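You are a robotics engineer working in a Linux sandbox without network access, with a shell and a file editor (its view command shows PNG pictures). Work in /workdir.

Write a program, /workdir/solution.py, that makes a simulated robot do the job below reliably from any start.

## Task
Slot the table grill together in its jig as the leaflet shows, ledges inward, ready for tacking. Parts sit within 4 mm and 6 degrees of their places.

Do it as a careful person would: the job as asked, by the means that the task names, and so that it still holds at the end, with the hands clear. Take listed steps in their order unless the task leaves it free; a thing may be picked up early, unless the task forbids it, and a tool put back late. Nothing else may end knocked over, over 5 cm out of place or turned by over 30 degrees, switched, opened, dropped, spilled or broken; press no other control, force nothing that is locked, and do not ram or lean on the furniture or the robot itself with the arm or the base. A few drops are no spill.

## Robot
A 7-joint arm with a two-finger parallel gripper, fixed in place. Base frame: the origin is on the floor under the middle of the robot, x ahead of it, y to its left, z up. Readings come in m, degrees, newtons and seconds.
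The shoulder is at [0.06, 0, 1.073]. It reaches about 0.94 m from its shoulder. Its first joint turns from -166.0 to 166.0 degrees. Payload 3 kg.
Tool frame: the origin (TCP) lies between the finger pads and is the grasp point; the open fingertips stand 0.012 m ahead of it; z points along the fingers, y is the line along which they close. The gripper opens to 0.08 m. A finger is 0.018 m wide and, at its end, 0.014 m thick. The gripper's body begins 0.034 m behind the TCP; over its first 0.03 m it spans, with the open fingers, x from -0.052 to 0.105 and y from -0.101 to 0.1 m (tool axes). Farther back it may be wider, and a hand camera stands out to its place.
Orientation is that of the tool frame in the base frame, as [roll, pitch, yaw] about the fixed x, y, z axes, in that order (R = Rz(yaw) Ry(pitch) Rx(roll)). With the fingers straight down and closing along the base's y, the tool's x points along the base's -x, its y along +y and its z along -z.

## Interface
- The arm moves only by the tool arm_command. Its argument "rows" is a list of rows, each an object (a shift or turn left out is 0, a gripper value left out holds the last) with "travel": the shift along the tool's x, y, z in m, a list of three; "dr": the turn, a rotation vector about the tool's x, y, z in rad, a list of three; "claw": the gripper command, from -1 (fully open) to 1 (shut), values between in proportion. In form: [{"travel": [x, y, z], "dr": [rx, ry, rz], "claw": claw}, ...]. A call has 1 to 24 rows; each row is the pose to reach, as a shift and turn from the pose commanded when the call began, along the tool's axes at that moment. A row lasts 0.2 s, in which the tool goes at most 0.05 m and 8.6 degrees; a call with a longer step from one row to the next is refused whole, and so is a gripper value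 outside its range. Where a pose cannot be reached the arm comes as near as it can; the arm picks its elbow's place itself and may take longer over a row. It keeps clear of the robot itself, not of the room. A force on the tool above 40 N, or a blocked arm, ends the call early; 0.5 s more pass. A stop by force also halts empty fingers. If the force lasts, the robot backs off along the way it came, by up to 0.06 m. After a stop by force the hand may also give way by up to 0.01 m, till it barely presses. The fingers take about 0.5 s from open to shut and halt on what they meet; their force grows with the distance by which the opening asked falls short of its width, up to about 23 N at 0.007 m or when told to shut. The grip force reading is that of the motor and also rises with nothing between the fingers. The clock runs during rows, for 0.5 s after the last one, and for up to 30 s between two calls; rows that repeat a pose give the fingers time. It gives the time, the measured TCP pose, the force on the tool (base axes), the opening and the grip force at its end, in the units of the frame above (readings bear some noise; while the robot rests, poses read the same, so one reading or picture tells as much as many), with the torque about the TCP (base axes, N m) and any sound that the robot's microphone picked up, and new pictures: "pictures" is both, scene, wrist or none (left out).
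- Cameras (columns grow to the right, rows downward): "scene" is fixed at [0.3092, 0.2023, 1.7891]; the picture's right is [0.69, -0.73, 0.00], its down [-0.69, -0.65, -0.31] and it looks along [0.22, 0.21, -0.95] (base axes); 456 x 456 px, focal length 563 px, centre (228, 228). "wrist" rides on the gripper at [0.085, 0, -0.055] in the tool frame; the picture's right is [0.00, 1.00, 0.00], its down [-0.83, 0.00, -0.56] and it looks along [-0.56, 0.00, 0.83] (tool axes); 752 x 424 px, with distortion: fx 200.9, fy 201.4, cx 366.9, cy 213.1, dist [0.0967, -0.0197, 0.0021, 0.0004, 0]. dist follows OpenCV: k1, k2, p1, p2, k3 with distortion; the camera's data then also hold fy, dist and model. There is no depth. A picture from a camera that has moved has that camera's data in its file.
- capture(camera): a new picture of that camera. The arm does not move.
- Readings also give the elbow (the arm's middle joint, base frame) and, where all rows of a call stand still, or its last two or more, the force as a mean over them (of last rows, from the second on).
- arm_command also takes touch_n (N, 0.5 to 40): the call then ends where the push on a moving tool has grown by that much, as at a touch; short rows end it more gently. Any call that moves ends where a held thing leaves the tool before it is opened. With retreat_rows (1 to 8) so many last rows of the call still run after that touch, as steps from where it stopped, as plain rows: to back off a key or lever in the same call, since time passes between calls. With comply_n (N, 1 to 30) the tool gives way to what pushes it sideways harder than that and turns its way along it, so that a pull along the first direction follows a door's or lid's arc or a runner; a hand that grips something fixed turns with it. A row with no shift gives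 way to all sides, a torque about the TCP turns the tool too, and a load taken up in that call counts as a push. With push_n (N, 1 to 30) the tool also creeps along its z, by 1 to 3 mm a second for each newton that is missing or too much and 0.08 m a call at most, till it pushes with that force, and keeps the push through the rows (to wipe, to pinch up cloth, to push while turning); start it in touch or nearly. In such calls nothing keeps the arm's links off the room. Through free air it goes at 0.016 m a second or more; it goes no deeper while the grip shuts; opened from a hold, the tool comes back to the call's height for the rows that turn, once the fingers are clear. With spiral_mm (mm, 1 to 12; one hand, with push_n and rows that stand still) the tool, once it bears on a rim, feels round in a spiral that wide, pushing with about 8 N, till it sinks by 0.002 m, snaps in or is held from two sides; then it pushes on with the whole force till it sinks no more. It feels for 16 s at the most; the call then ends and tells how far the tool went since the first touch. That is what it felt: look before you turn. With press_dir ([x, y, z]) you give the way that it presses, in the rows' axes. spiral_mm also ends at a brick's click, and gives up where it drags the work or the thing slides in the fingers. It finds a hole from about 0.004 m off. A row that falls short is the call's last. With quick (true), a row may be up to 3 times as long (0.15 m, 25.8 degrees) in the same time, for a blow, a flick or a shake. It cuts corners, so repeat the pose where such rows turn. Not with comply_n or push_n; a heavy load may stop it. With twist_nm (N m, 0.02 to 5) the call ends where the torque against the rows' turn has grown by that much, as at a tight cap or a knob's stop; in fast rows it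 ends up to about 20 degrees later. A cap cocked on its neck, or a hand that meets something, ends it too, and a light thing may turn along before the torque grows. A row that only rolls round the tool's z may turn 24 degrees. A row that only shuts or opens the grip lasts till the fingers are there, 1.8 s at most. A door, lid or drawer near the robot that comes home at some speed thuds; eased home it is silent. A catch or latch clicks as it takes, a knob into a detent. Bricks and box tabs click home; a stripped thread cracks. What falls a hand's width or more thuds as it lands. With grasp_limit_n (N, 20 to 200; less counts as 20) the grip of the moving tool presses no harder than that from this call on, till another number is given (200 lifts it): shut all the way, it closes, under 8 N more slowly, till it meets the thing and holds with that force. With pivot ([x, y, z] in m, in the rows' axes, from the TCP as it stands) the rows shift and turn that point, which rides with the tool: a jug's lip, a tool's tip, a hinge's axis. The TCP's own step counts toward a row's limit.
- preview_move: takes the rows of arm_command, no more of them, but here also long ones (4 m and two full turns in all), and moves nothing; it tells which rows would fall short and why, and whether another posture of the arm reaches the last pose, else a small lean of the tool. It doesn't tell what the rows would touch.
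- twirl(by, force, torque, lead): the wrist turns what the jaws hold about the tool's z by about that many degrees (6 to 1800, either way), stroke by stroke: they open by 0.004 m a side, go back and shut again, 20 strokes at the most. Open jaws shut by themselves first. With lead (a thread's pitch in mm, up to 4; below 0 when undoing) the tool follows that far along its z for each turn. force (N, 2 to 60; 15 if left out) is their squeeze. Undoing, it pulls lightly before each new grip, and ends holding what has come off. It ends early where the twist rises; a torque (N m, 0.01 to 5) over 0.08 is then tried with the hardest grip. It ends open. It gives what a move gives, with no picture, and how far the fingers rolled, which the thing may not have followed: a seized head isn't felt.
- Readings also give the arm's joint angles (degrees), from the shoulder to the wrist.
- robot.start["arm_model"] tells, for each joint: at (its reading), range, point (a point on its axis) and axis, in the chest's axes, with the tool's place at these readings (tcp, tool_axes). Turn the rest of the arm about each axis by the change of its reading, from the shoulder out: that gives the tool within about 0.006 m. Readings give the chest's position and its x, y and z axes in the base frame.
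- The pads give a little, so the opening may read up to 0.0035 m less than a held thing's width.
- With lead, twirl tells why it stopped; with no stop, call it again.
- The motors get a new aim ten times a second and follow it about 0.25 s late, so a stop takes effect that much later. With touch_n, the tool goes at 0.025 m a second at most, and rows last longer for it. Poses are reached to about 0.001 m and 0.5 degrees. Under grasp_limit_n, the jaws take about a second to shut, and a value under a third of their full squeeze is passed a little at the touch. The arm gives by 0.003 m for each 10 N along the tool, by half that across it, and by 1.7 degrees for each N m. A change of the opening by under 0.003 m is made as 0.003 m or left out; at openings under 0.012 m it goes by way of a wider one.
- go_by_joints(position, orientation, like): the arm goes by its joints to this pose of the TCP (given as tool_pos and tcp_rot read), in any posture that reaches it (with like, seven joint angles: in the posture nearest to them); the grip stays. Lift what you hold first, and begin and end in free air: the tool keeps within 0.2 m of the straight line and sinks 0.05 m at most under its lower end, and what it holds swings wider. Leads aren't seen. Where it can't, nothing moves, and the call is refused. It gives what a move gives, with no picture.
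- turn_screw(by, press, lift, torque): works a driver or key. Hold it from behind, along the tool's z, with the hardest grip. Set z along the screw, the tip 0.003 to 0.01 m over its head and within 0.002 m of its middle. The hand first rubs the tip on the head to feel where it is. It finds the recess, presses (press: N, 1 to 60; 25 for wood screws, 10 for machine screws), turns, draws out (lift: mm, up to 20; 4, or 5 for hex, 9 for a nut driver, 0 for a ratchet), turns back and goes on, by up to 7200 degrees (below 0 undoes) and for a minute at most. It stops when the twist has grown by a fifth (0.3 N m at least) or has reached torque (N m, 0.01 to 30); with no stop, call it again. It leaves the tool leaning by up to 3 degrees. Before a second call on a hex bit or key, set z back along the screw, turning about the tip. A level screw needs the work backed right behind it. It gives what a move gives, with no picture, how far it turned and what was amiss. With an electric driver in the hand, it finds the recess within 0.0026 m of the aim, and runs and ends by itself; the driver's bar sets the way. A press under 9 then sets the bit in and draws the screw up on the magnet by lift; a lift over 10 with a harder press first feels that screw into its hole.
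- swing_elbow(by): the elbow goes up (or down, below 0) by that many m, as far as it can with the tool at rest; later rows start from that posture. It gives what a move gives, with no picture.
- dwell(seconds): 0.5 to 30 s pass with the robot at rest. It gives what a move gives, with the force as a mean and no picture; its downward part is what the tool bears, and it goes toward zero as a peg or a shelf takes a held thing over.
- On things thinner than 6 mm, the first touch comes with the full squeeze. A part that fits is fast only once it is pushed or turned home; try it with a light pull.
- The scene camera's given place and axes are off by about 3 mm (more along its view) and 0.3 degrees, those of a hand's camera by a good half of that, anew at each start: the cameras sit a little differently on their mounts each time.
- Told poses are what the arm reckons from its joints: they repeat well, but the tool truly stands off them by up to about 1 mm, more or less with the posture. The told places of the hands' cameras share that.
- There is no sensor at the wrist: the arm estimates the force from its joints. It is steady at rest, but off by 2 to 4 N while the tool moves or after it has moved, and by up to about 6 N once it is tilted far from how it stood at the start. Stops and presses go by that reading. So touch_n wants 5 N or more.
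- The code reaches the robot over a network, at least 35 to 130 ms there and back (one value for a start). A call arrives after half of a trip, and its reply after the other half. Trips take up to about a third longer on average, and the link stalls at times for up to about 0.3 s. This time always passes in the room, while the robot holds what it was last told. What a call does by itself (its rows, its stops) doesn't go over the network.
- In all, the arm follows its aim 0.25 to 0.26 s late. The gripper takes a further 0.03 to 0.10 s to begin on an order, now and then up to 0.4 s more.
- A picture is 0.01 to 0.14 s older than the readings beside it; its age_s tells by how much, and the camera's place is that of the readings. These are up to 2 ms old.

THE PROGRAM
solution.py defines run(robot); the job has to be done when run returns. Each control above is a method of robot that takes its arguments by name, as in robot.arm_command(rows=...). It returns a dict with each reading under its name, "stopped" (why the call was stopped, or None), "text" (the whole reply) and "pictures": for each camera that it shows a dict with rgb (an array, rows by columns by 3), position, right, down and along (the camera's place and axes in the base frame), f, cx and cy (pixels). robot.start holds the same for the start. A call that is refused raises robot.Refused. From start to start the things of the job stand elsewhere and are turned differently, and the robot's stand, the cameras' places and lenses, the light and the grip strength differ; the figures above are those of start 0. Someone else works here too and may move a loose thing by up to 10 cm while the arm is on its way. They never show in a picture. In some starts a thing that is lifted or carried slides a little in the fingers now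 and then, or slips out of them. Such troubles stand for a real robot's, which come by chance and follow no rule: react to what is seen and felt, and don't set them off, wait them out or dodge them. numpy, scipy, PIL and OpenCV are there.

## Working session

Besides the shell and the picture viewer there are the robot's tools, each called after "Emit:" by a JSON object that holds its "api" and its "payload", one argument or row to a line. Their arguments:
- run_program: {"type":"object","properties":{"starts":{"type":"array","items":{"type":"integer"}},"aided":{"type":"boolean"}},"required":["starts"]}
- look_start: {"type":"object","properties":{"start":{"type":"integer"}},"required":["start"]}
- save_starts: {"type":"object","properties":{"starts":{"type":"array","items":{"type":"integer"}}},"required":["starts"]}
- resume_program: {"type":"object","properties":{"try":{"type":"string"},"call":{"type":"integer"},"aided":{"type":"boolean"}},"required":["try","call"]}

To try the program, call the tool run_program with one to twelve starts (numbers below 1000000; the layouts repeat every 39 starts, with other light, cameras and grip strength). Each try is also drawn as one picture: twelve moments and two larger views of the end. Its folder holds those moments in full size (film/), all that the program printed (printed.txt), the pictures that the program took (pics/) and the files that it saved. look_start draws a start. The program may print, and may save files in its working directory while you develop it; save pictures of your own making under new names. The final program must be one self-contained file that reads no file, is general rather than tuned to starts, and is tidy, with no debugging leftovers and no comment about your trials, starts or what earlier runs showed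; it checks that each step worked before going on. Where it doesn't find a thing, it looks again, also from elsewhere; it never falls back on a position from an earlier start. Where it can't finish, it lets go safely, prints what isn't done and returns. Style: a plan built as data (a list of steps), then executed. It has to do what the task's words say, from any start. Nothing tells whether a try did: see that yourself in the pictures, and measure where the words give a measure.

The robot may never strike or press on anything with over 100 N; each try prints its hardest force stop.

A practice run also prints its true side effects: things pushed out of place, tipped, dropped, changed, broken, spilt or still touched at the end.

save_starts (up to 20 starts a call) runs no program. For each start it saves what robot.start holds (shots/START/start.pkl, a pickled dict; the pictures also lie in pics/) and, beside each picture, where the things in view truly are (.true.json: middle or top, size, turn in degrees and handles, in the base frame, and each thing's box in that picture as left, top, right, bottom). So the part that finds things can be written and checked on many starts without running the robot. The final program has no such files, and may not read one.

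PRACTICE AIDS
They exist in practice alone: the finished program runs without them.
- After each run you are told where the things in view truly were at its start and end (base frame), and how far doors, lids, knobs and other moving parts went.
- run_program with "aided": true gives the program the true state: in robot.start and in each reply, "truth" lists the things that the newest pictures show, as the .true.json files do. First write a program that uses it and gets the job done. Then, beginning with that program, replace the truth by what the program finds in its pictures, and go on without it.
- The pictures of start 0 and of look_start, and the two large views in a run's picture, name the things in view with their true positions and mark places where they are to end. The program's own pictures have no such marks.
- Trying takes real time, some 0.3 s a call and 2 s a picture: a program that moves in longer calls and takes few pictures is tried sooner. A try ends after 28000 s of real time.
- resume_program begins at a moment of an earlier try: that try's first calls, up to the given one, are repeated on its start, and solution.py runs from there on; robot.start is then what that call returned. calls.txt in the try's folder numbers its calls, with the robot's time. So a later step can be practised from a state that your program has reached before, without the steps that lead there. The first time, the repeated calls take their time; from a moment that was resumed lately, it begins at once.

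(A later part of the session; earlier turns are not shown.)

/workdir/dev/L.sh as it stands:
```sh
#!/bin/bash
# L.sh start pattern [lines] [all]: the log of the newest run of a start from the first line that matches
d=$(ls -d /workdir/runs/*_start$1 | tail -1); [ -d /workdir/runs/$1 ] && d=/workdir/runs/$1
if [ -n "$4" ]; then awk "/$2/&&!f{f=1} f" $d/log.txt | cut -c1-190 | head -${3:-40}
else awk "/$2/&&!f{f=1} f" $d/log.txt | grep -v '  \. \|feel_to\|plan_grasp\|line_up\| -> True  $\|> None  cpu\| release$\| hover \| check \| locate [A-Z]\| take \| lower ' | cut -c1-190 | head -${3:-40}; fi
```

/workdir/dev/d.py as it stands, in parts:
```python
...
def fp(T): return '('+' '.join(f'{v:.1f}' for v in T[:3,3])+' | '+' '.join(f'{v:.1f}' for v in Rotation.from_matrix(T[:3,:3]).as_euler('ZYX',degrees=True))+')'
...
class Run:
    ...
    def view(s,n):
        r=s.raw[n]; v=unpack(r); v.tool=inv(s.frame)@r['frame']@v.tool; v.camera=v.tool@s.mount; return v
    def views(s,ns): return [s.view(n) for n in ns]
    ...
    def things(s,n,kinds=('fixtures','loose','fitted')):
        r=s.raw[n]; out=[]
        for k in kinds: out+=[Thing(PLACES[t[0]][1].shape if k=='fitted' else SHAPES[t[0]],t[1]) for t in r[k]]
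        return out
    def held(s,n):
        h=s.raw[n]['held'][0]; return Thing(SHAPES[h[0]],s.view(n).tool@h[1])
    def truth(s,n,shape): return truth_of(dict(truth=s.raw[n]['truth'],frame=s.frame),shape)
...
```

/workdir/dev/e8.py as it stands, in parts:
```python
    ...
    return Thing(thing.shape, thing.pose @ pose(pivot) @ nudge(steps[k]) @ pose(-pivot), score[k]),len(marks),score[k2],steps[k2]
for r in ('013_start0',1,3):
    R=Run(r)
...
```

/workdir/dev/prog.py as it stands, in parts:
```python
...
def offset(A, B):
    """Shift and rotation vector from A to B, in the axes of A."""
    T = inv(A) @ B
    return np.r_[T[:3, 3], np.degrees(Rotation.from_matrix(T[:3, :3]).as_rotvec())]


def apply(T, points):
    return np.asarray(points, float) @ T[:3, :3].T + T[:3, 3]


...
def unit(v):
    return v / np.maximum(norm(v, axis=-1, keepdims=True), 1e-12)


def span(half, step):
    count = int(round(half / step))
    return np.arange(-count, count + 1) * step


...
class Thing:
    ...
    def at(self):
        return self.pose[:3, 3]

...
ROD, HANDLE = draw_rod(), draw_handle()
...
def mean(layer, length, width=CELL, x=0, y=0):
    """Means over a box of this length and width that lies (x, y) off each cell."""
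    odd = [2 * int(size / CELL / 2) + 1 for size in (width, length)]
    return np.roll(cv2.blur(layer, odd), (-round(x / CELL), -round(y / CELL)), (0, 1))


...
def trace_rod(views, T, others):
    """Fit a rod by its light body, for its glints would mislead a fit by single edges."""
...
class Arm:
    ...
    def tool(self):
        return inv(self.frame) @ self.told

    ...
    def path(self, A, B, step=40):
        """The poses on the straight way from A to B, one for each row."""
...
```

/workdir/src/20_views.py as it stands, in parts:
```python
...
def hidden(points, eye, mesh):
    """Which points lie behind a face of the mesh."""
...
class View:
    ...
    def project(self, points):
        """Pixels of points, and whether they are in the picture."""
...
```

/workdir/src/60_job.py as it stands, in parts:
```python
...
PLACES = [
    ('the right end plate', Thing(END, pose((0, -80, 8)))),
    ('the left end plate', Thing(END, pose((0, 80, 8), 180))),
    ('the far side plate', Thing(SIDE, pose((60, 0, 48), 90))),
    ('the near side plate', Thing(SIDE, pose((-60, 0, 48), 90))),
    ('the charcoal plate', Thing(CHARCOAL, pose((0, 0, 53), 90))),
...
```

Emit:
{"api": "run_program", "payload": {
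  "starts": [1,2,4,5],
  "aided": true
}}

```text
start 1: the program ran to its end; ended at 344 s after 244 calls; force stops 0; side effects: grill rod0 is still touched; picture: runs/015_start1/film.png
truly, at the start (base frame, m): end plate middle [0.322, 0.604, 0.798], turned 45.0 degrees; side plate middle [0.26, 0.666, 0.778], turned 45.0 degrees; grill handle middle [0.221, 0.453, 0.752], turned 67.0 degrees; end plate middle [0.353, 0.573, 0.798], turned 45.0 degrees; side plate middle [0.291, 0.636, 0.778], turned 45.0 degrees; grill handle middle [0.424, 0.295, 0.752], turned -111.0 degrees; charcoal plate middle [0.719, 0.332, 0.754], turned 27.0 degrees; grill rod middle [0.441, 0.44, 0.753], turned -60.0 degrees; grill rod middle [0.575, 0.531, 0.751], turned -16.0 degrees; grill rod middle [0.483, 0.48, 0.753], turned 127.0 degrees; grill rod middle [0.59, 0.187, 0.76], turned 45.0 degrees; grill rod middle [0.636, 0.139, 0.745], turned -127.0 degrees; short mitred tube middle [0.663, 0.094, 0.75], turned 45.0 degrees
truly, at the end (base frame, m): end plate middle [0.322, 0.604, 0.798], turned 45.0 degrees; side plate middle [0.26, 0.666, 0.778], turned 45.0 degrees; grill handle middle [0.221, 0.453, 0.752], turned 67.0 degrees; end plate middle [0.353, 0.573, 0.798], turned 45.0 degrees; side plate middle [0.291, 0.636, 0.778], turned 45.0 degrees; grill handle middle [0.424, 0.295, 0.752], turned -111.0 degrees; charcoal plate middle [0.719, 0.332, 0.754], turned 27.0 degrees; grill rod middle [0.559, 0.217, 0.769], turned -135.0 degrees; grill rod middle [0.575, 0.531, 0.751], turned -16.0 degrees; grill rod middle [0.562, 0.216, 0.76], turned 44.0 degrees; grill rod middle [0.59, 0.187, 0.76], turned 45.0 degrees; grill rod middle [0.636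, 0.139, 0.745], turned -127.0 degrees; short mitred tube middle [0.663, 0.094, 0.75], turned 45.0 degrees; short mitred tube middle [0.699, 0.057, 0.75], turned 45.0 degrees; long mitred tube middle [0.786, 0.218, 0.75], turned 45.0 degrees; long mitred tube middle [0.823, 0.181, 0.75], turned 45.0 degrees
Traceback (most recent call last):
  File "solution.py", line 1444, in run
    action(job, *arguments)
    ~~~~~~^^^^^^^^^^^^^^^^^
  File "solution.py", line 1486, in new
    try: r=old(self,*a,**k)
           ~~~^^^^^^^^^^^^^
  File "solution.py", line 1387, in clear_jig
    self.lay_aside()
    ~~~~~~~~~~~~~~^^
  File "solution.py", line 1486, in new
    try: r=old(self,*a,**k)
           ~~~^^^^^^^^^^^^^
  File "solution.py", line 1354, in lay_aside
    if self.put(spot, 22 if shape in (END, SIDE) else 8):
       ~~~~~~~~^^^^^^^^^^^^^^^^^^^^^^^^^^^^^^^^^^^^^^^^^
  File "solution.py", line 1486, in new
    try: r=old(self,*a,**k)
           ~~~^^^^^^^^^^^^^
  File "solution.py", line 1320, in put
    self.lower(T, self.mesh_side_plate(T) if meshing else self.line_up(shifted(T, z=entry + 3)), 2)
    ~~~~~~~~~~^^^^^^^^^^^^^^^^^^^^^^^^^^^^^^^^^^^^^^^^^^^^^^^^^^^^^^^^^^^^^^^^^^^^^^^^^^^^^^^^^^^^^
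  File "solution.py", line 1486, in new
    try: r=old(self,*a,**k)
           ~~~^^^^^^^^^^^^^
  File "solution.py", line 1283, in lower
    raise Trouble(f'the {KINDS[self.held.shape].name} would not go down')
<run_path>.Trouble: the rod would not go down

During handling of the above exception, another exception occurred:

Traceback (most recent call last):
  File "solution.py", line 1529, in run
    try: _run(robot)
         ~~~~^^^^^^^
  File "solution.py", line 1448, in run
    job.recover()
    ~~~~~~~~~~~^^
  File "solution.py", line 1486, in new
    try: r=old(self,*a,**k)
           ~~~^^^^^^^^^^^^^
  File "solution.py", line 1415, in recover
    self.lay_aside()
    ~~~~~~~~~~~~~~^^
  File "solution.py", line 1486, in new
    try: r=old(self,*a,**k)
           ~~~^^^^^^^^^^^^^
  File "solution.py", line 1354, in lay_aside
    if self.put(spot, 22 if shape in (END, SIDE) else 8):
       ~~~~~~~~^^^^^^^^^^^^^^^^^^^^^^^^^^^^^^^^^^^^^^^^^
  File "solution.py", line 1486, in new
    try: r=old(self,*a,**k)
           ~~~^^^^^^^^^^^^^
  File "solution.py", line 1320, in put
    self.lower(T, self.mesh_side_plate(T) if meshing else self.line_up(shifted(T, z=entry + 3)), 2)
    ~~~~~~~~~~^^^^^^^^^^^^^^^^^^^^^^^^^^^^^^^^^^^^^^^^^^^^^^^^^^^^^^^^^^^^^^^^^^^^^^^^^^^^^^^^^^^^^
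  File "solution.py", line 1486, in new
    try: r=old(self,*a,**k)
           ~~~^^^^^^^^^^^^^
  File "solution.py", line 1283, in lower
    raise Trouble(f'the {KINDS[self.held.shape].name} would not go down')
<run_path>.Trouble: the rod would not go down

time 343.5 cpu 34 views 25 calls 243

start 2: the program ran to its end; ended at 502 s after 251 calls; force stops 0; side effects: none; picture: runs/015_start2/film.png
truly, at the start (base frame, m): end plate middle [0.555, 0.099, 0.798], turned 0.0 degrees; side plate middle [0.555, 0.187, 0.778], turned 0.0 degrees; grill handle middle [0.385, -0.01, 0.752], turned 134.0 degrees; end plate middle [0.555, 0.056, 0.798], turned 0.0 degrees; side plate middle [0.555, 0.144, 0.778], turned 0.0 degrees; grill handle middle [0.402, -0.123, 0.752], turned 100.0 degrees; charcoal plate middle [0.606, -0.389, 0.754], turned -89.0 degrees; grill rod middle [0.519, -0.074, 0.753], turned -110.0 degrees; grill rod middle [0.45, -0.305, 0.76], turned 0.0 degrees; grill rod middle [0.45, -0.345, 0.76], turned 0.0 degrees; grill rod middle [0.444, -0.384, 0.76], turned 0.0 degrees; grill rod middle [0.713, -0.295, 0.745], turned -75.0 degrees
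truly, at the end (base frame, m): end plate middle [0.575, -0.036, 0.8], turned -180.0 degrees; side plate middle [0.635, -0.109, 0.82], turned -90.0 degrees; grill handle middle [0.385, -0.01, 0.752], turned 134.0 degrees; end plate middle [0.575, -0.184, 0.8], turned 0.0 degrees; side plate middle [0.573, 0.065, 0.769], turned -5.0 degrees; grill handle middle [0.402, -0.123, 0.752], turned 100.0 degrees; charcoal plate middle [0.606, -0.389, 0.754], turned -89.0 degrees; grill rod middle [0.447, -0.264, 0.76], turned -180.0 degrees; grill rod middle [0.45, -0.305, 0.76], turned 0.0 degrees; grill rod middle [0.45, -0.345, 0.76], turned 0.0 degrees; grill rod middle [0.444, -0.384, 0.76], turned 0.0 degrees; grill rod middle [0.713, -0.295, 0.745], turned -75.0 degrees; leaflet middle [0.888, -0.246, 0.873], turned -90.0 degrees; long mitred tube middle [0.61, -0.502, 0.75], turned 0.0 degrees; short mitred tube middle [0.435, -0.502, 0.75], turned 0.0 degrees; long mitred tube middle [0.61, -0.554, 0.75], turned 0.0 degrees
clear the jig: the part slipped out of the fingers
fit the far side plate: the part slipped out of the fingers
fit the near side plate: no side plate was found
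fit the near side plate: no side plate was found
fit the near side plate: no side plate was found
fit the near side plate: no side plate was found
Not done: fit the near side plate, fit the charcoal plate, fit rod 1, fit rod 2, fit rod 3, fit rod 4, fit rod 5, fit the right handle, fit the left handle
time 502.3 cpu 142 views 69 calls 250

start 4: the program ran to its end; ended at 767 s after 546 calls; force stops 0; side effects: none; picture: runs/015_start4/film.png
truly, at the start (base frame, m): end plate middle [0.287, 0.498, 0.798], turned 45.0 degrees; side plate middle [0.225, 0.56, 0.778], turned 45.0 degrees; grill handle middle [0.273, 0.291, 0.752], turned -67.0 degrees; end plate middle [0.318, 0.467, 0.798], turned 45.0 degrees; side plate middle [0.255, 0.53, 0.778], turned 45.0 degrees; grill handle middle [0.402, 0.165, 0.752], turned -60.0 degrees; charcoal plate middle [0.68, 0.245, 0.754], turned -116.0 degrees; grill rod middle [0.258, 0.213, 0.745], turned 134.0 degrees; grill rod middle [0.395, 0.379, 0.756], turned 58.0 degrees; grill rod middle [0.527, 0.11, 0.76], turned 45.0 degrees; grill rod middle [0.555, 0.081, 0.76], turned 45.0 degrees; grill rod middle [0.612, 0.0, 0.745], turned 46.0 degrees
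truly, at the end (base frame, m): end plate middle [0.397, 0.416, 0.8], turned -135.0 degrees; side plate middle [0.407, 0.322, 0.82], turned -45.0 degrees; grill handle middle [0.273, 0.291, 0.752], turned -67.0 degrees; end plate middle [0.501, 0.312, 0.8], turned 45.0 degrees; side plate middle [0.492, 0.407, 0.82], turned -45.0 degrees; grill handle middle [0.402, 0.165, 0.752], turned -60.0 degrees; charcoal plate middle [0.449, 0.364, 0.807], turned 135.0 degrees; grill rod middle [0.258, 0.213, 0.745], turned 134.0 degrees; grill rod middle [0.489, 0.324, 0.849], turned 45.0 degrees; grill rod middle [0.475, 0.349, 0.849], turned 45.0 degrees; grill rod middle [0.526, 0.109, 0.76], turned 45.0 degrees; grill rod middle [0.612, 0.0, 0.745], turned 46.0 degrees; short mitred tube middle [0.627, -0.012, 0.75], turned 45.0 degrees; short mitred tube middle [0.664, -0.049, 0.75], turned 45.0 degrees; long mitred tube middle [0.751, 0.112, 0.75], turned 45.0 degrees; locating peg middle [0.72, -0.079, 0.772], turned -45.0 degrees
fit rod 2: the rod is not seen in its place
fit rod 2: the rod would not go down
fit rod 2: the rod would not go down
fit rod 2: the rod would not go down
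Not done: fit rod 2, fit rod 3, fit rod 4, fit rod 5, fit the right handle, fit the left handle
time 766.5 cpu 69 views 63 calls 545

start 5: the program ran to its end; ended at 929 s after 646 calls; force stops 0; side effects: none; picture: runs/015_start5/film.png
truly, at the start (base frame, m): end plate middle [0.216, 0.568, 0.798], turned 45.0 degrees; side plate middle [0.154, 0.631, 0.778], turned 45.0 degrees; grill handle middle [0.148, 0.44, 0.752], turned -160.0 degrees; end plate middle [0.247, 0.538, 0.798], turned 45.0 degrees; side plate middle [0.185, 0.6, 0.778], turned 45.0 degrees; grill handle middle [0.299, 0.304, 0.752], turned 133.0 degrees; charcoal plate middle [0.579, 0.315, 0.754], turned -28.0 degrees; grill rod middle [0.588, 0.152, 0.745], turned 48.0 degrees; grill rod middle [0.496, 0.403, 0.753], turned -129.0 degrees; grill rod middle [0.359, 0.219, 0.745], turned 21.0 degrees; grill rod middle [0.484, 0.152, 0.76], turned 45.0 degrees; grill rod middle [0.492, 0.107, 0.756], turned 49.0 degrees
truly, at the end (base frame, m): end plate middle [0.326, 0.487, 0.8], turned -135.0 degrees; side plate middle [0.336, 0.392, 0.82], turned 135.0 degrees; grill handle middle [0.148, 0.44, 0.752], turned -160.0 degrees; end plate middle [0.43, 0.382, 0.8], turned 45.0 degrees; side plate middle [0.421, 0.477, 0.82], turned 135.0 degrees; grill handle middle [0.275, 0.325, 0.752], turned 45.0 degrees; charcoal plate middle [0.378, 0.435, 0.807], turned -45.0 degrees; grill rod middle [0.379, 0.435, 0.849], turned 45.0 degrees; grill rod middle [0.419, 0.395, 0.849], turned -135.0 degrees; grill rod middle [0.363, 0.46, 0.849], turned -135.0 degrees; grill rod middle [0.397, 0.413, 0.849], turned 45.0 degrees; grill rod middle [0.455,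 0.18, 0.76], turned 45.0 degrees; short mitred tube middle [0.556, 0.059, 0.75], turned 45.0 degrees; short mitred tube middle [0.593, 0.022, 0.75], turned 45.0 degrees; long mitred tube middle [0.68, 0.182, 0.75], turned 45.0 degrees; locating peg middle [0.649, -0.008, 0.772], turned -45.0 degrees
fit rod 4: the rod is not seen in its place
fit rod 4: the rod would not go down
fit rod 4: the rod would not go down
fit rod 4: the rod would not go down
Not done: fit rod 4, fit rod 5, fit the right handle, fit the left handle
time 928.5 cpu 75 views 75 calls 645
```

```bash
cd /workdir; echo S1; dev/L.sh 1 'pick ROD' 17; echo S2; dev/L.sh 2 'pick ROD' 8; dev/L.sh 2 'pick SIDE' 9;  echo S4; dev/L.sh 4 'pick CHARC' 36
```

```text
S1
  89.0 c34    pick ROD(6.2 9.2 14.3 | 81.9 0.2 0.0)s1.00 G(0.0 0.0 8.3 | 0.0 0.0 0.0) o22 c0.5
 101.5 c39   lay_aside
 101.5 c39    put ROD(-125.1 -234.1 20.3 | 0.0 -0.2 0.1)s0.00 8
 109.0 c43       look 16 tool(-125.7 -233.9 61.3 | 0.3 -0.0 0.1) gap 8.8
 109.0 c43      read_grip -> None ROD(-0.9 0.0 8.5 | -180.0 0.1 -180.0)s0.00 true-seen [ 1.7 -0.9  0.6] tilt 1 
 110.8 c44          STOP stopped in row 7: the held thing left the tool tool(-125.7 -234.4 40.5 | 0.2 0.0 0.1) F [1.4, -1.0, 0.7] gap 0.0 []
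 110.8 c44    put !! Slipped the part slipped out of the fingers
 110.8 c44   lay_aside !! Slipped the part slipped out of the fingers
 110.8 c44  clear_jig !! Slipped the part slipped out of the fingers
 110.8 c44  recover
 112.7 c45  clear_jig
 117.3 c48     look 17 tool(-104.0 24.0 145.0 | 0.1 0.0 0.0) gap 80.1
 119.8 c50     look 18 tool(2.3 -2.8 144.7 | 0.1 0.0 0.0) gap 80.1
 119.8 c50    locate -> ROD(-51.4 9.8 14.2 | 75.4 0.1 0.0)s0.96  
 119.8 c50    pick ROD(-51.4 9.8 14.2 | 75.4 0.1 0.0)s0.96 G(0.0 0.0 8.3 | 0.0 0.0 0.0) o22 c0.5
 132.7 c56   lay_aside
 132.7 c56    put ROD(-125.1 -234.1 20.3 | 0.0 -0.2 0.1)s0.00 8
S2
  85.2 c35    pick ROD(-57.7 30.3 15.2 | 69.6 1.6 0.0)s0.98 G(-24.0 0.0 8.3 | 0.0 0.0 0.0) o22 c1.1
  99.2 c43   lay_aside
  99.2 c43    put ROD(-124.9 -155.1 19.9 | 0.0 0.1 -0.1)s0.00 8
 106.3 c47       look 17 tool(-149.7 -155.7 61.1 | -0.2 -0.2 -0.0) gap 9.2
 106.3 c47      read_grip -> None ROD(-32.2 0.0 7.9 | 180.0 -0.2 180.0)s0.00 true-seen [1.6 0.9 2.6] tilt 2 
 110.2 c49          STOP stopped in row 7: touch tool(-157.3 -155.4 31.1 | -0.2 -0.1 0.0) F [-0.9, 0.3, 3.1] gap 9.2 []
 113.2 c52          STOP stopped in row 4: touch tool(-156.6 -154.4 31.0 | 0.3 -0.1 0.0) F [0.2, -0.4, 2.5] gap 9.2 []
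 116.3 c55          STOP stopped in row 5: touch tool(-157.4 -156.2 30.9 | -0.1 0.0 0.0) F [-1.9, -0.4, 1.0] gap 9.2 []
 267.8 c140   pick SIDE(-19.7 254.0 6.6 | -0.1 -0.1 -0.1)s0.38 G(0.0 0.0 44.0 | 0.0 0.0 0.0) o16 c0.0
 277.9 c147  put SIDE(60.0 0.0 48.0 | 90.0 0.0 0.0)s0.00 65 True
 282.3 c149       STOP stopped in row 11: the held thing left the tool tool(35.8 76.4 181.3 | 63.6 -0.1 -0.2) F [0.3, -1.2, 1.0] gap 0.0 []
 282.3 c149  put !! Slipped the part slipped out of the fingers
 282.3 c149 fit !! Slipped the part slipped out of the fingers
 282.3 c149 recover
 283.9 c150 fit SIDE(60.0 0.0 48.0 | 90.0 0.0 0.0)s0.00
 287.6 c152    look 29 tool(-20.4 242.5 144.8 | -0.0 0.2 -0.1) gap 80.1
 290.3 c154    look 30 tool(-20.6 352.1 145.1 | 0.0 0.2 -0.1) gap 80.1
S4
 292.4 c154   pick CHARCOAL(78.0 -247.4 -0.2 | 18.9 -0.1 -0.0)s0.61 G(0.0 0.0 30.0 | 0.0 0.0 0.0) o22 c0.0
 301.9 c159  put CHARCOAL(0.0 0.0 53.0 | 90.0 0.0 0.0)s0.00 60 False
 308.4 c162     look 35 tool(-0.3 1.1 167.6 | -90.4 -0.1 0.2) gap 3.8
 308.4 c162    read_grip -> None CHARCOAL(-1.0 0.2 29.7 | -180.0 -0.6 179.7)s0.44 true-seen [0.3 0.8 0.2] tilt 0 
 322.1 c169   look 36 tool(45.0 0.4 169.9 | -90.4 -0.1 0.2) gap 80.1
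 322.1 c169   inspect CHARCOAL(0.0 0.0 53.0 | 90.0 0.0 0.0)s0.00 [v36] -> True CHARCOAL(0.4 1.1 53.6 | 89.9 0.8 0.2)s0.51 
 322.1 c169 fit ROD(0.0 -56.0 109.0 | 0.0 0.0 0.0)s0.00
 329.5 c171    look 37 tool(-125.4 -138.2 144.6 | -0.3 -0.4 0.4) gap 80.1
 331.9 c173    look 38 tool(-126.2 -248.2 144.4 | -0.2 -0.4 -0.0) gap 80.1
 331.9 c173   locate -> ROD(-126.6 -193.5 20.9 | -0.1 0.2 -0.0)s0.00  
 331.9 c173   pick ROD(-126.6 -193.5 20.9 | -0.1 0.2 -0.0)s0.00 G(0.0 0.0 8.3 | 0.0 0.0 0.0) o22 c0.5
 343.1 c180  put ROD(0.0 -56.0 109.0 | 0.0 0.0 0.0)s0.00 10 False
 347.5 c183     look 39 tool(-0.2 -55.3 152.1 | 0.1 -0.4 0.1) gap 9.1
 347.5 c183    read_grip -> None ROD(-0.6 -0.0 8.3 | 180.0 -0.2 180.0)s0.00 true-seen [-0.4  0.3  1.2] tilt 1 
 358.7 c192   look 40 tool(-0.6 -10.9 170.3 | 0.1 -0.4 0.2) gap 80.1
 358.7 c192   inspect ROD(0.0 -56.0 109.0 | 0.0 0.0 0.0)s0.00 [v40] -> True ROD(1.6 -56.8 106.6 | -0.6 -0.8 0.0)s0.40 
 358.7 c192 fit ROD(0.0 -28.0 109.0 | 0.0 0.0 0.0)s0.00
 364.2 c194    look 41 tool(-126.0 -177.5 144.5 | 0.0 -0.4 0.3) gap 80.1
 366.6 c196    look 42 tool(-127.1 -287.8 143.9 | 0.0 -0.4 0.3) gap 80.1
 366.6 c196   locate -> ROD(-125.5 -233.8 20.4 | -0.1 0.1 0.0)s1.00  
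 366.6 c196   pick ROD(-125.5 -233.8 20.4 | -0.1 0.1 0.0)s1.00 G(0.0 0.0 5.5 | 0.0 0.0 0.0) o22 c0.0
 375.8 c201  put ROD(0.0 -28.0 109.0 | 0.0 0.0 0.0)s0.00 10 False
 380.6 c204     look 43 tool(-0.6 -27.7 148.8 | -0.1 -0.1 -0.0) gap 9.5
 380.6 c204    read_grip -> None ROD(3.9 -0.0 3.8 | 180.0 -0.1 180.0)s0.00 true-seen [-6.   0.3  1.3] tilt 3 
 386.9 c209        STOP stopped in row 7: touch tool(4.1 -27.9 113.9 | -0.0 -0.1 -0.1) F [1.7, -0.1, 0.3] gap 9.5 []
 391.8 c213   look 44 tool(-0.5 17.0 170.4 | -0.1 -0.1 0.1) gap 80.1
 391.8 c213   inspect ROD(0.0 -28.0 109.0 | 0.0 0.0 0.0)s0.00 [v44] -> False None 
 391.8 c213 fit !! Trouble the rod is not seen in its place
 391.8 c213 recover
 393.9 c214 fit ROD(0.0 -28.0 109.0 | 0.0 0.0 0.0)s0.00
 398.9 c216    look 45 tool(-124.4 -218.4 144.4 | -0.1 -0.1 0.2) gap 80.1
 401.3 c218    look 46 tool(-125.4 -327.9 143.6 | -0.1 -0.1 0.2) gap 80.1
 401.3 c218   locate -> ROD(-125.5 -273.5 21.1 | -0.1 0.0 0.0)s1.00  
 401.3 c218   pick ROD(-125.5 -273.5 21.1 | -0.1 0.0 0.0)s1.00 G(0.0 0.4 6.8 | 0.0 0.0 -3.0) o22 c0.6
 412.8 c226  put ROD(0.0 -28.0 109.0 | 0.0 0.0 0.0)s0.00 10 False
 417.6 c229     look 47 tool(-1.0 -27.9 150.5 | -0.2 -0.5 0.2) gap 9.1
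```

View /workdir/runs/015_start2/film.png

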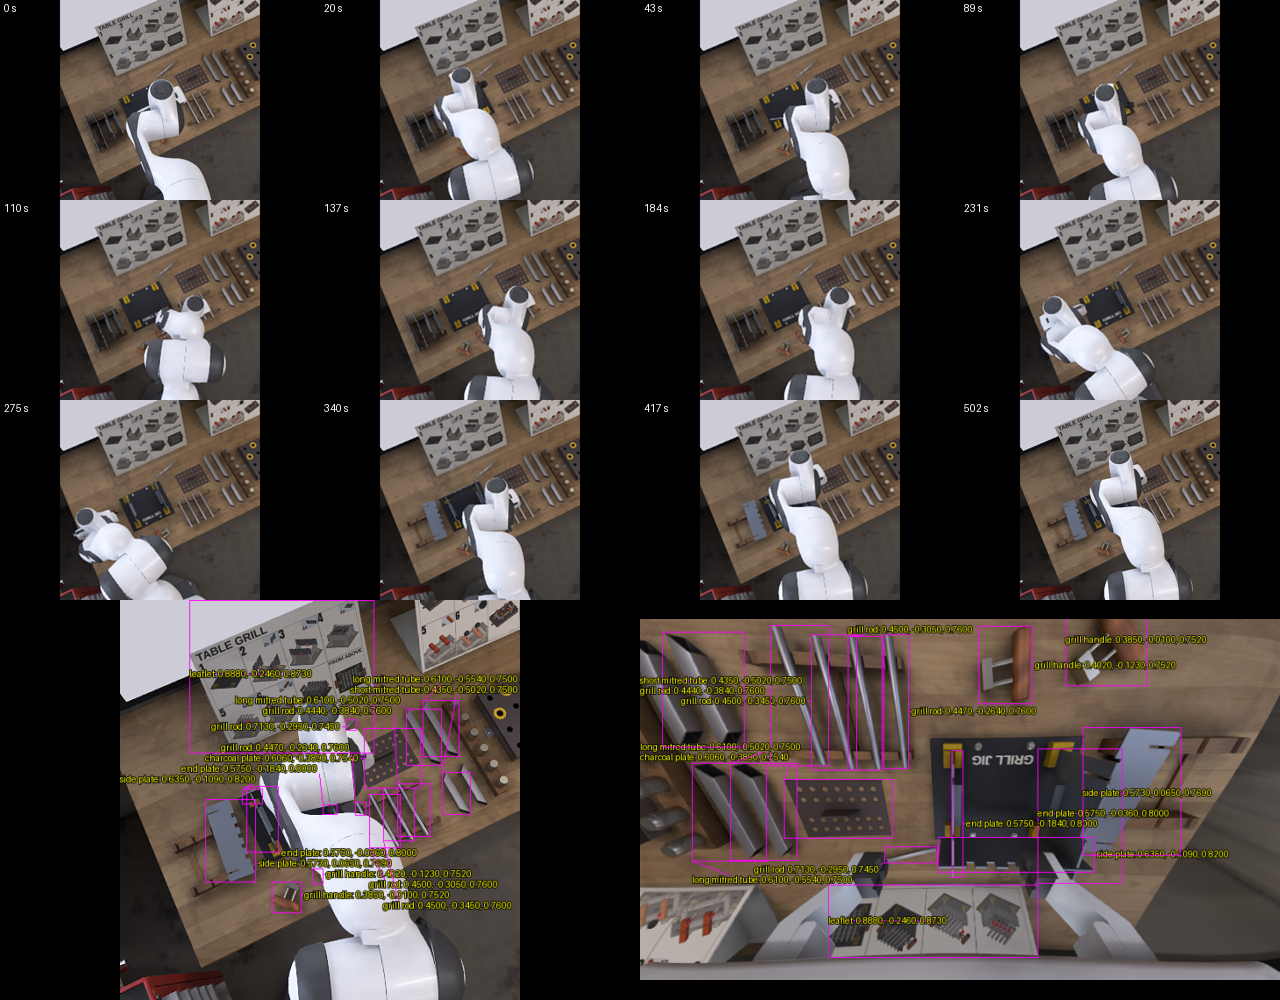

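```bash
cd /workdir && dev/L.sh 2 'look 17' 60 | grep -v 'touch' | head -12; grep -h 'left the tool' runs/01[2-5]*/log.txt | cut -c1-150; python - <<'EOF'
import sys; sys.path.insert(0,'dev')
from d import *
R=Run(2)
for t in R.raw[-1]['truth']:
    if t['name']=='side plate': print(t, apply(inv(R.frame),np.array(t['centre'])*1000))
EOF
```

```text
 106.3 c47       look 17 tool(-149.7 -155.7 61.1 | -0.2 -0.2 -0.0) gap 9.2
 106.3 c47      read_grip -> None ROD(-32.2 0.0 7.9 | 180.0 -0.2 180.0)s0.00 true-seen [1.6 0.9 2.6] tilt 2 
 139.5 c77       look 18 tool(-157.3 -155.1 60.3 | -0.2 -0.1 -0.1) gap 9.2
 139.5 c77      read_grip -> None ROD(-32.7 0.0 6.4 | -180.0 -0.2 -180.0)s0.00 true-seen [2.5 0.3 4.2] tilt 0 
 150.9 c87         STOP stopped in row 1: the held thing left the tool tool(-157.2 -156.3 37.8 | 0.2 -0.4 0.0) F [-2.2, -0.8, 1.7] gap 0.0 []
 150.9 c87    put !! Slipped the part slipped out of the fingers
 150.9 c87   lay_aside !! Slipped the part slipped out of the fingers
 150.9 c87  clear_jig !! Slipped the part slipped out of the fingers
 150.9 c87  recover
 152.7 c88  clear_jig
 152.7 c88  fit END(0.0 -80.0 8.0 | 0.0 0.0 0.0)s0.00
 187.4 c91     look 19 tool(-19.8 214.9 166.1 | -0.1 -0.0 0.0) gap 80.1
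 373.2 c185         STOP stopped in row 1: the held thing left the tool; the commanded pose is now the measured one tool(0.3 -0.7 173.6 | 0.1 -0.1 0.4
 347.9 c186       STOP stopped in row 6: the held thing left the tool; the commanded pose is now the measured one tool(87.1 -247.1 56.6 | 87.9 -0.5 0.
 110.8 c44          STOP stopped in row 7: the held thing left the tool tool(-125.7 -234.4 40.5 | 0.2 0.0 0.1) F [1.4, -1.0, 0.7] gap 0.0 []
 150.9 c87         STOP stopped in row 1: the held thing left the tool tool(-157.2 -156.3 37.8 | 0.2 -0.4 0.0) F [-2.2, -0.8, 1.7] gap 0.0 []
 282.3 c149       STOP stopped in row 11: the held thing left the tool tool(35.8 76.4 181.3 | 63.6 -0.1 -0.2) F [0.3, -1.2, 1.0] gap 0.0 []
{'name': 'side plate', 'centre': [0.635, -0.109, 0.82], 'size': [0.2, 0.003, 0.065], 'yaw': -90.0, 'tilt': 0, 'foot_top_z': [0.788, 0.853]} [59.92  1.14 80.68]
{'name': 'side plate', 'centre': [0.573, 0.065, 0.769], 'size': [0.2, 0.003, 0.065], 'yaw': -5.0, 'tilt': 90, 'foot_top_z': [0.768, 0.771]} [ -2.07 175.14  29.69]
```

```bash
cd /workdir/dev && rm -f ../v/a.png && cat > e9.py <<'EOF'
from d import *
R=Run(4); ims=[]
for n,box in ((43,(270,470,0,400)),(44,(330,640,0,400)),(39,(270,470,0,400))):
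    v=R.view(n); ims.append(cv2.resize(v.rgb[box[2]:box[3],box[0]:box[1],::-1],None,fx=2,fy=2,interpolation=cv2.INTER_CUBIC))
    print([fp(T)[:20] for T in R.truth(n,ROD) if T[2,3]>100])
cv2.imwrite('../v/a.png',np.hstack(ims))
EOF
python e9.py
```

```text
['(0.8 -56.4 108.7 | -', '(1.5 -27.5 143.7 | -']
['(0.8 -56.4 108.7 | -', '(5.8 -27.5 108.7 | -']
['(0.8 -55.0 142.7 | -']
```

View /workdir/v/a.png

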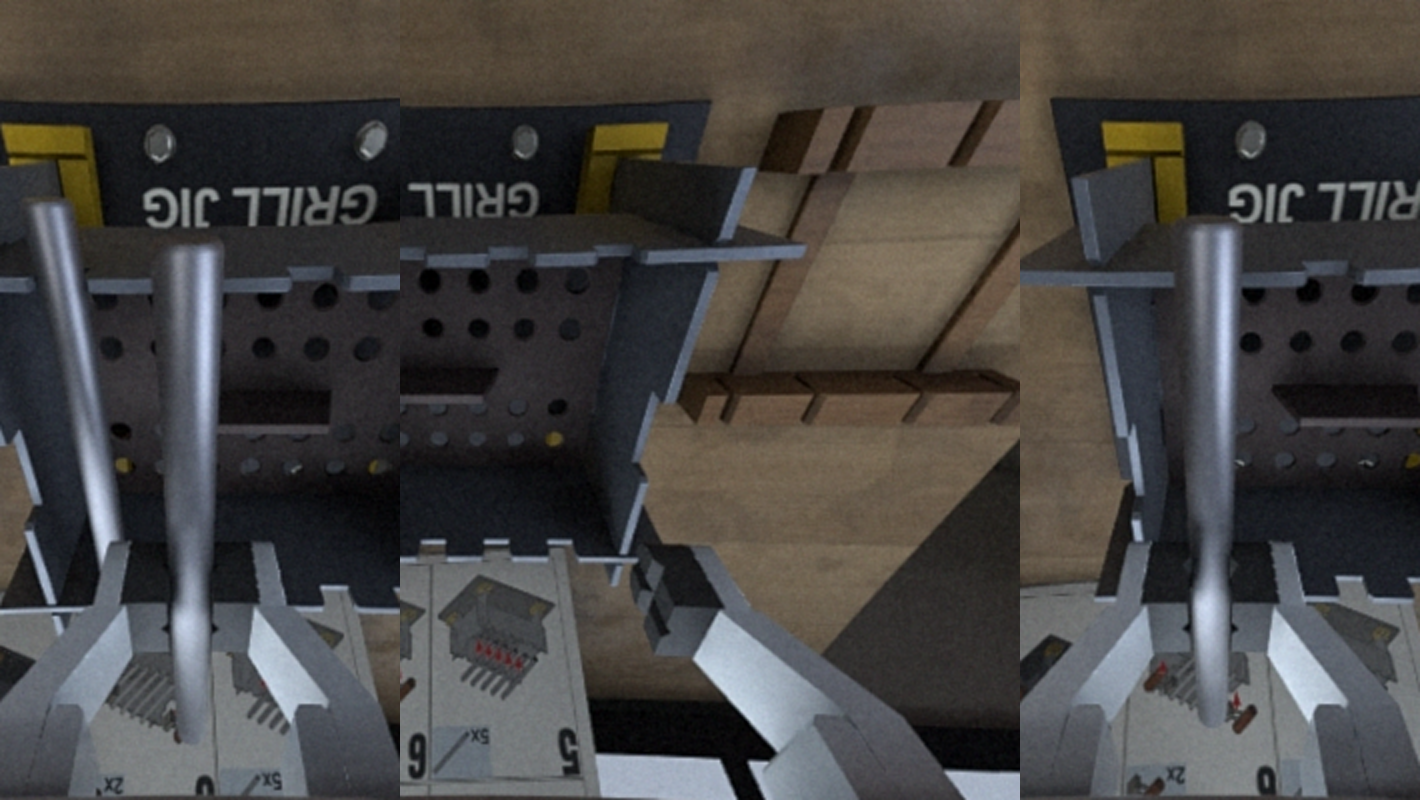

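```bash
cd /workdir/dev && cat > e10.py <<'EOF'
from d import *
def rod_shift(views, T, others=(), reach=9, off=74.3, k=0.45):
    """How far a rod lies off along its axis, by where the shading of its body stops at either end."""
    along, turn = np.arange(62 - reach, 82 + reach, 0.25), np.radians(span(45, 7.5))
    shifts = span(reach, 0.25); total = np.zeros(len(shifts))
    for view, end in itertools.product(views, (1, -1)):
        facing = unit(apply(inv(T), view.eye) * (0, 1, 1))
        ring = 5 * (np.outer(np.cos(turn), facing) + np.outer(np.sin(turn), np.cross((1, 0, 0), facing)))
        points = apply(T, np.outer(end * along, (1, 0, 0))[:, None] + ring)
        pixels, inside = view.project(points)
        middle = points[::8, 6]
        if not inside[along < 79].all() or any(hidden(middle, view.eye, o.mesh).any() for o in (Thing(view.fingers, view.tool), *others)):
            continue
        strip = np.sqrt(cv2.remap(view.colour, pixels.astype(np.float32), None, cv2.INTER_LINEAR) + 5)
        body = strip[along < 72 - reach]
        differs = norm(strip - body.mean(0), axis=2).mean(1)
        contrast = differs[along > 76].mean()
        sharp = norm(pixels[-1, 6] - pixels[0, 6]) / np.ptp(along)
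        on_rod = np.clip(1 - differs / (k * contrast), -1, 0.5) * inside.all(1)
        total += np.interp(off + end * shifts, along, np.cumsum(on_rod)) * sharp**2 * min(contrast/2.5,1)
    return shifts[np.argmax(total - 1e-3 * abs(shifts))]
E={}
for r in ('013_start0','014_start1','014_start2','014_start3',1,2,4,5):
    R=Run(r); out=[]
    for n,x in enumerate(R.raw):
        st=x['stack'][-1]; V=[R.view(n)]
        if st=='read_grip' and x['held'][0][0]=='ROD': T=R.held(n).pose
        elif st=='check' and x['fitted'][-1][0]>=5: T=PLACES[x['fitted'][-1][0]][1].pose
        elif st=='locate' and R.raw[n-1]['stack'][-1]=='locate' and n+1<len(R.raw) and R.raw[n+1]['held'] and R.raw[n+1]['held'][0][0]=='ROD':
            V=R.views([n-1,n]); c=(V[0].tool[:3,3]+V[1].tool[:3,3])/2; T=min((t for t in R.things(n) if t.shape is ROD),key=lambda t:norm(t.at[:2]-c[:2])).pose; T=trace_rod(V,T,[]).pose
        else: continue
        TT=min(R.truth(n,ROD),key=lambda A:norm(A[:3,3]-T[:3,3])); tr=offset(T,TT)
        s=rod_shift(V,T); out.append(f'{st[0]}{n}:{tr[0]:.1f}/{s-tr[0]:.1f}'+(f'/z{-tr[2]:.1f}' if st=='locate' else '')); E.setdefault(st,[]).append((tr[0],s-tr[0]))
    print(r,' '.join(out))
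for k,v in E.items(): print(k,np.sqrt(np.mean(np.square(v),0)),np.mean(v,0))
EOF
python e10.py
```

```text
013_start0 l15:0.3/-0.8/z0.1 r16:-0.6/0.6 l18:1.9/0.1/z0.9 r19:0.5/-1.8
014_start1 l15:-2.6/1.8/z1.2 r16:-2.7/0.9 l18:-1.3/1.6/z0.5 r19:-1.5/0.5 l21:0.6/1.9/z2.7 r22:-0.5/-5.3
014_start2 
014_start3 l15:-0.1/0.4/z0.5 r16:0.4/-0.7
1 l15:-2.6/2.1/z1.1 r16:-1.2/-0.3 l18:-1.4/1.4/z1.1 r19:-1.6/0.6 r20:-0.5/0.5 r21:-0.4/0.2 r22:-1.2/1.2 r23:-1.0/0.8 r24:-0.7/0.4
2 l16:7.2/-8.2/z0.9 r17:6.4/-4.7 r18:-2.0/8.2
4 l15:1.1/-1.4/z1.6 r16:1.0/-1.0 l38:-0.8/-0.5/z1.3 r39:1.3/-2.1 c40:0.8/-1.0 l42:1.7/-1.4/z0.8 r43:1.5/-1.3 c44:5.8/-1.0 l46:-0.5/-0.7/z1.5 r47:1.1/-1.4 r48:5.0/-1.3 r49:6.6/-1.8 r50:7.3/-1.5 l52:-0.8/-0.4/z1.1 r53:0.1/-0.6 r54:5.4/-1.1 r55:7.1/-1.6 r56:0.6/-0.6 l58:-0.1/-0.7/z1.6 r59:-0.2/-1.3 r60:4.3/-1.5 r61:5.4/-1.4 r62:6.9/-2.1
5 l15:-1.3/-0.7/z0.7 r16:0.5/-1.7 l41:-2.6/-0.1/z0.7 r42:0.0/-0.8 c43:0.6/-0.3 l45:0.1/-0.1/z0.1 r46:0.3/-0.8 c47:-1.5/-0.7 l49:-1.1/-0.9/z0.4 r50:0.1/-0.9 c51:-0.1/0.1 l53:0.5/0.0/z0.4 r54:-0.2/-0.1 c55:3.4/-1.2 l57:0.3/-1.6/z0.7 r58:-0.2/-0.5 r59:7.9/-1.9 r60:10.0/-1.5 r61:12.1/-3.1 r62:8.7/-2.0 l64:0.3/-0.3/z0.5 r65:-0.2/-0.1 r66:3.1/-0.6 r67:6.8/-1.3 r68:8.3/-1.1 l70:-0.2/-0.5/z0.7 r71:-0.5/-0.7 r72:4.0/-0.5 r73:6.2/-1.2 r74:6.5/-0.8
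locate [1.96 2.01] [-0.07 -0.39]
read_grip [4.5  1.98] [ 2.51 -0.81]
check [2.84 0.83] [ 1.49 -0.69]
```

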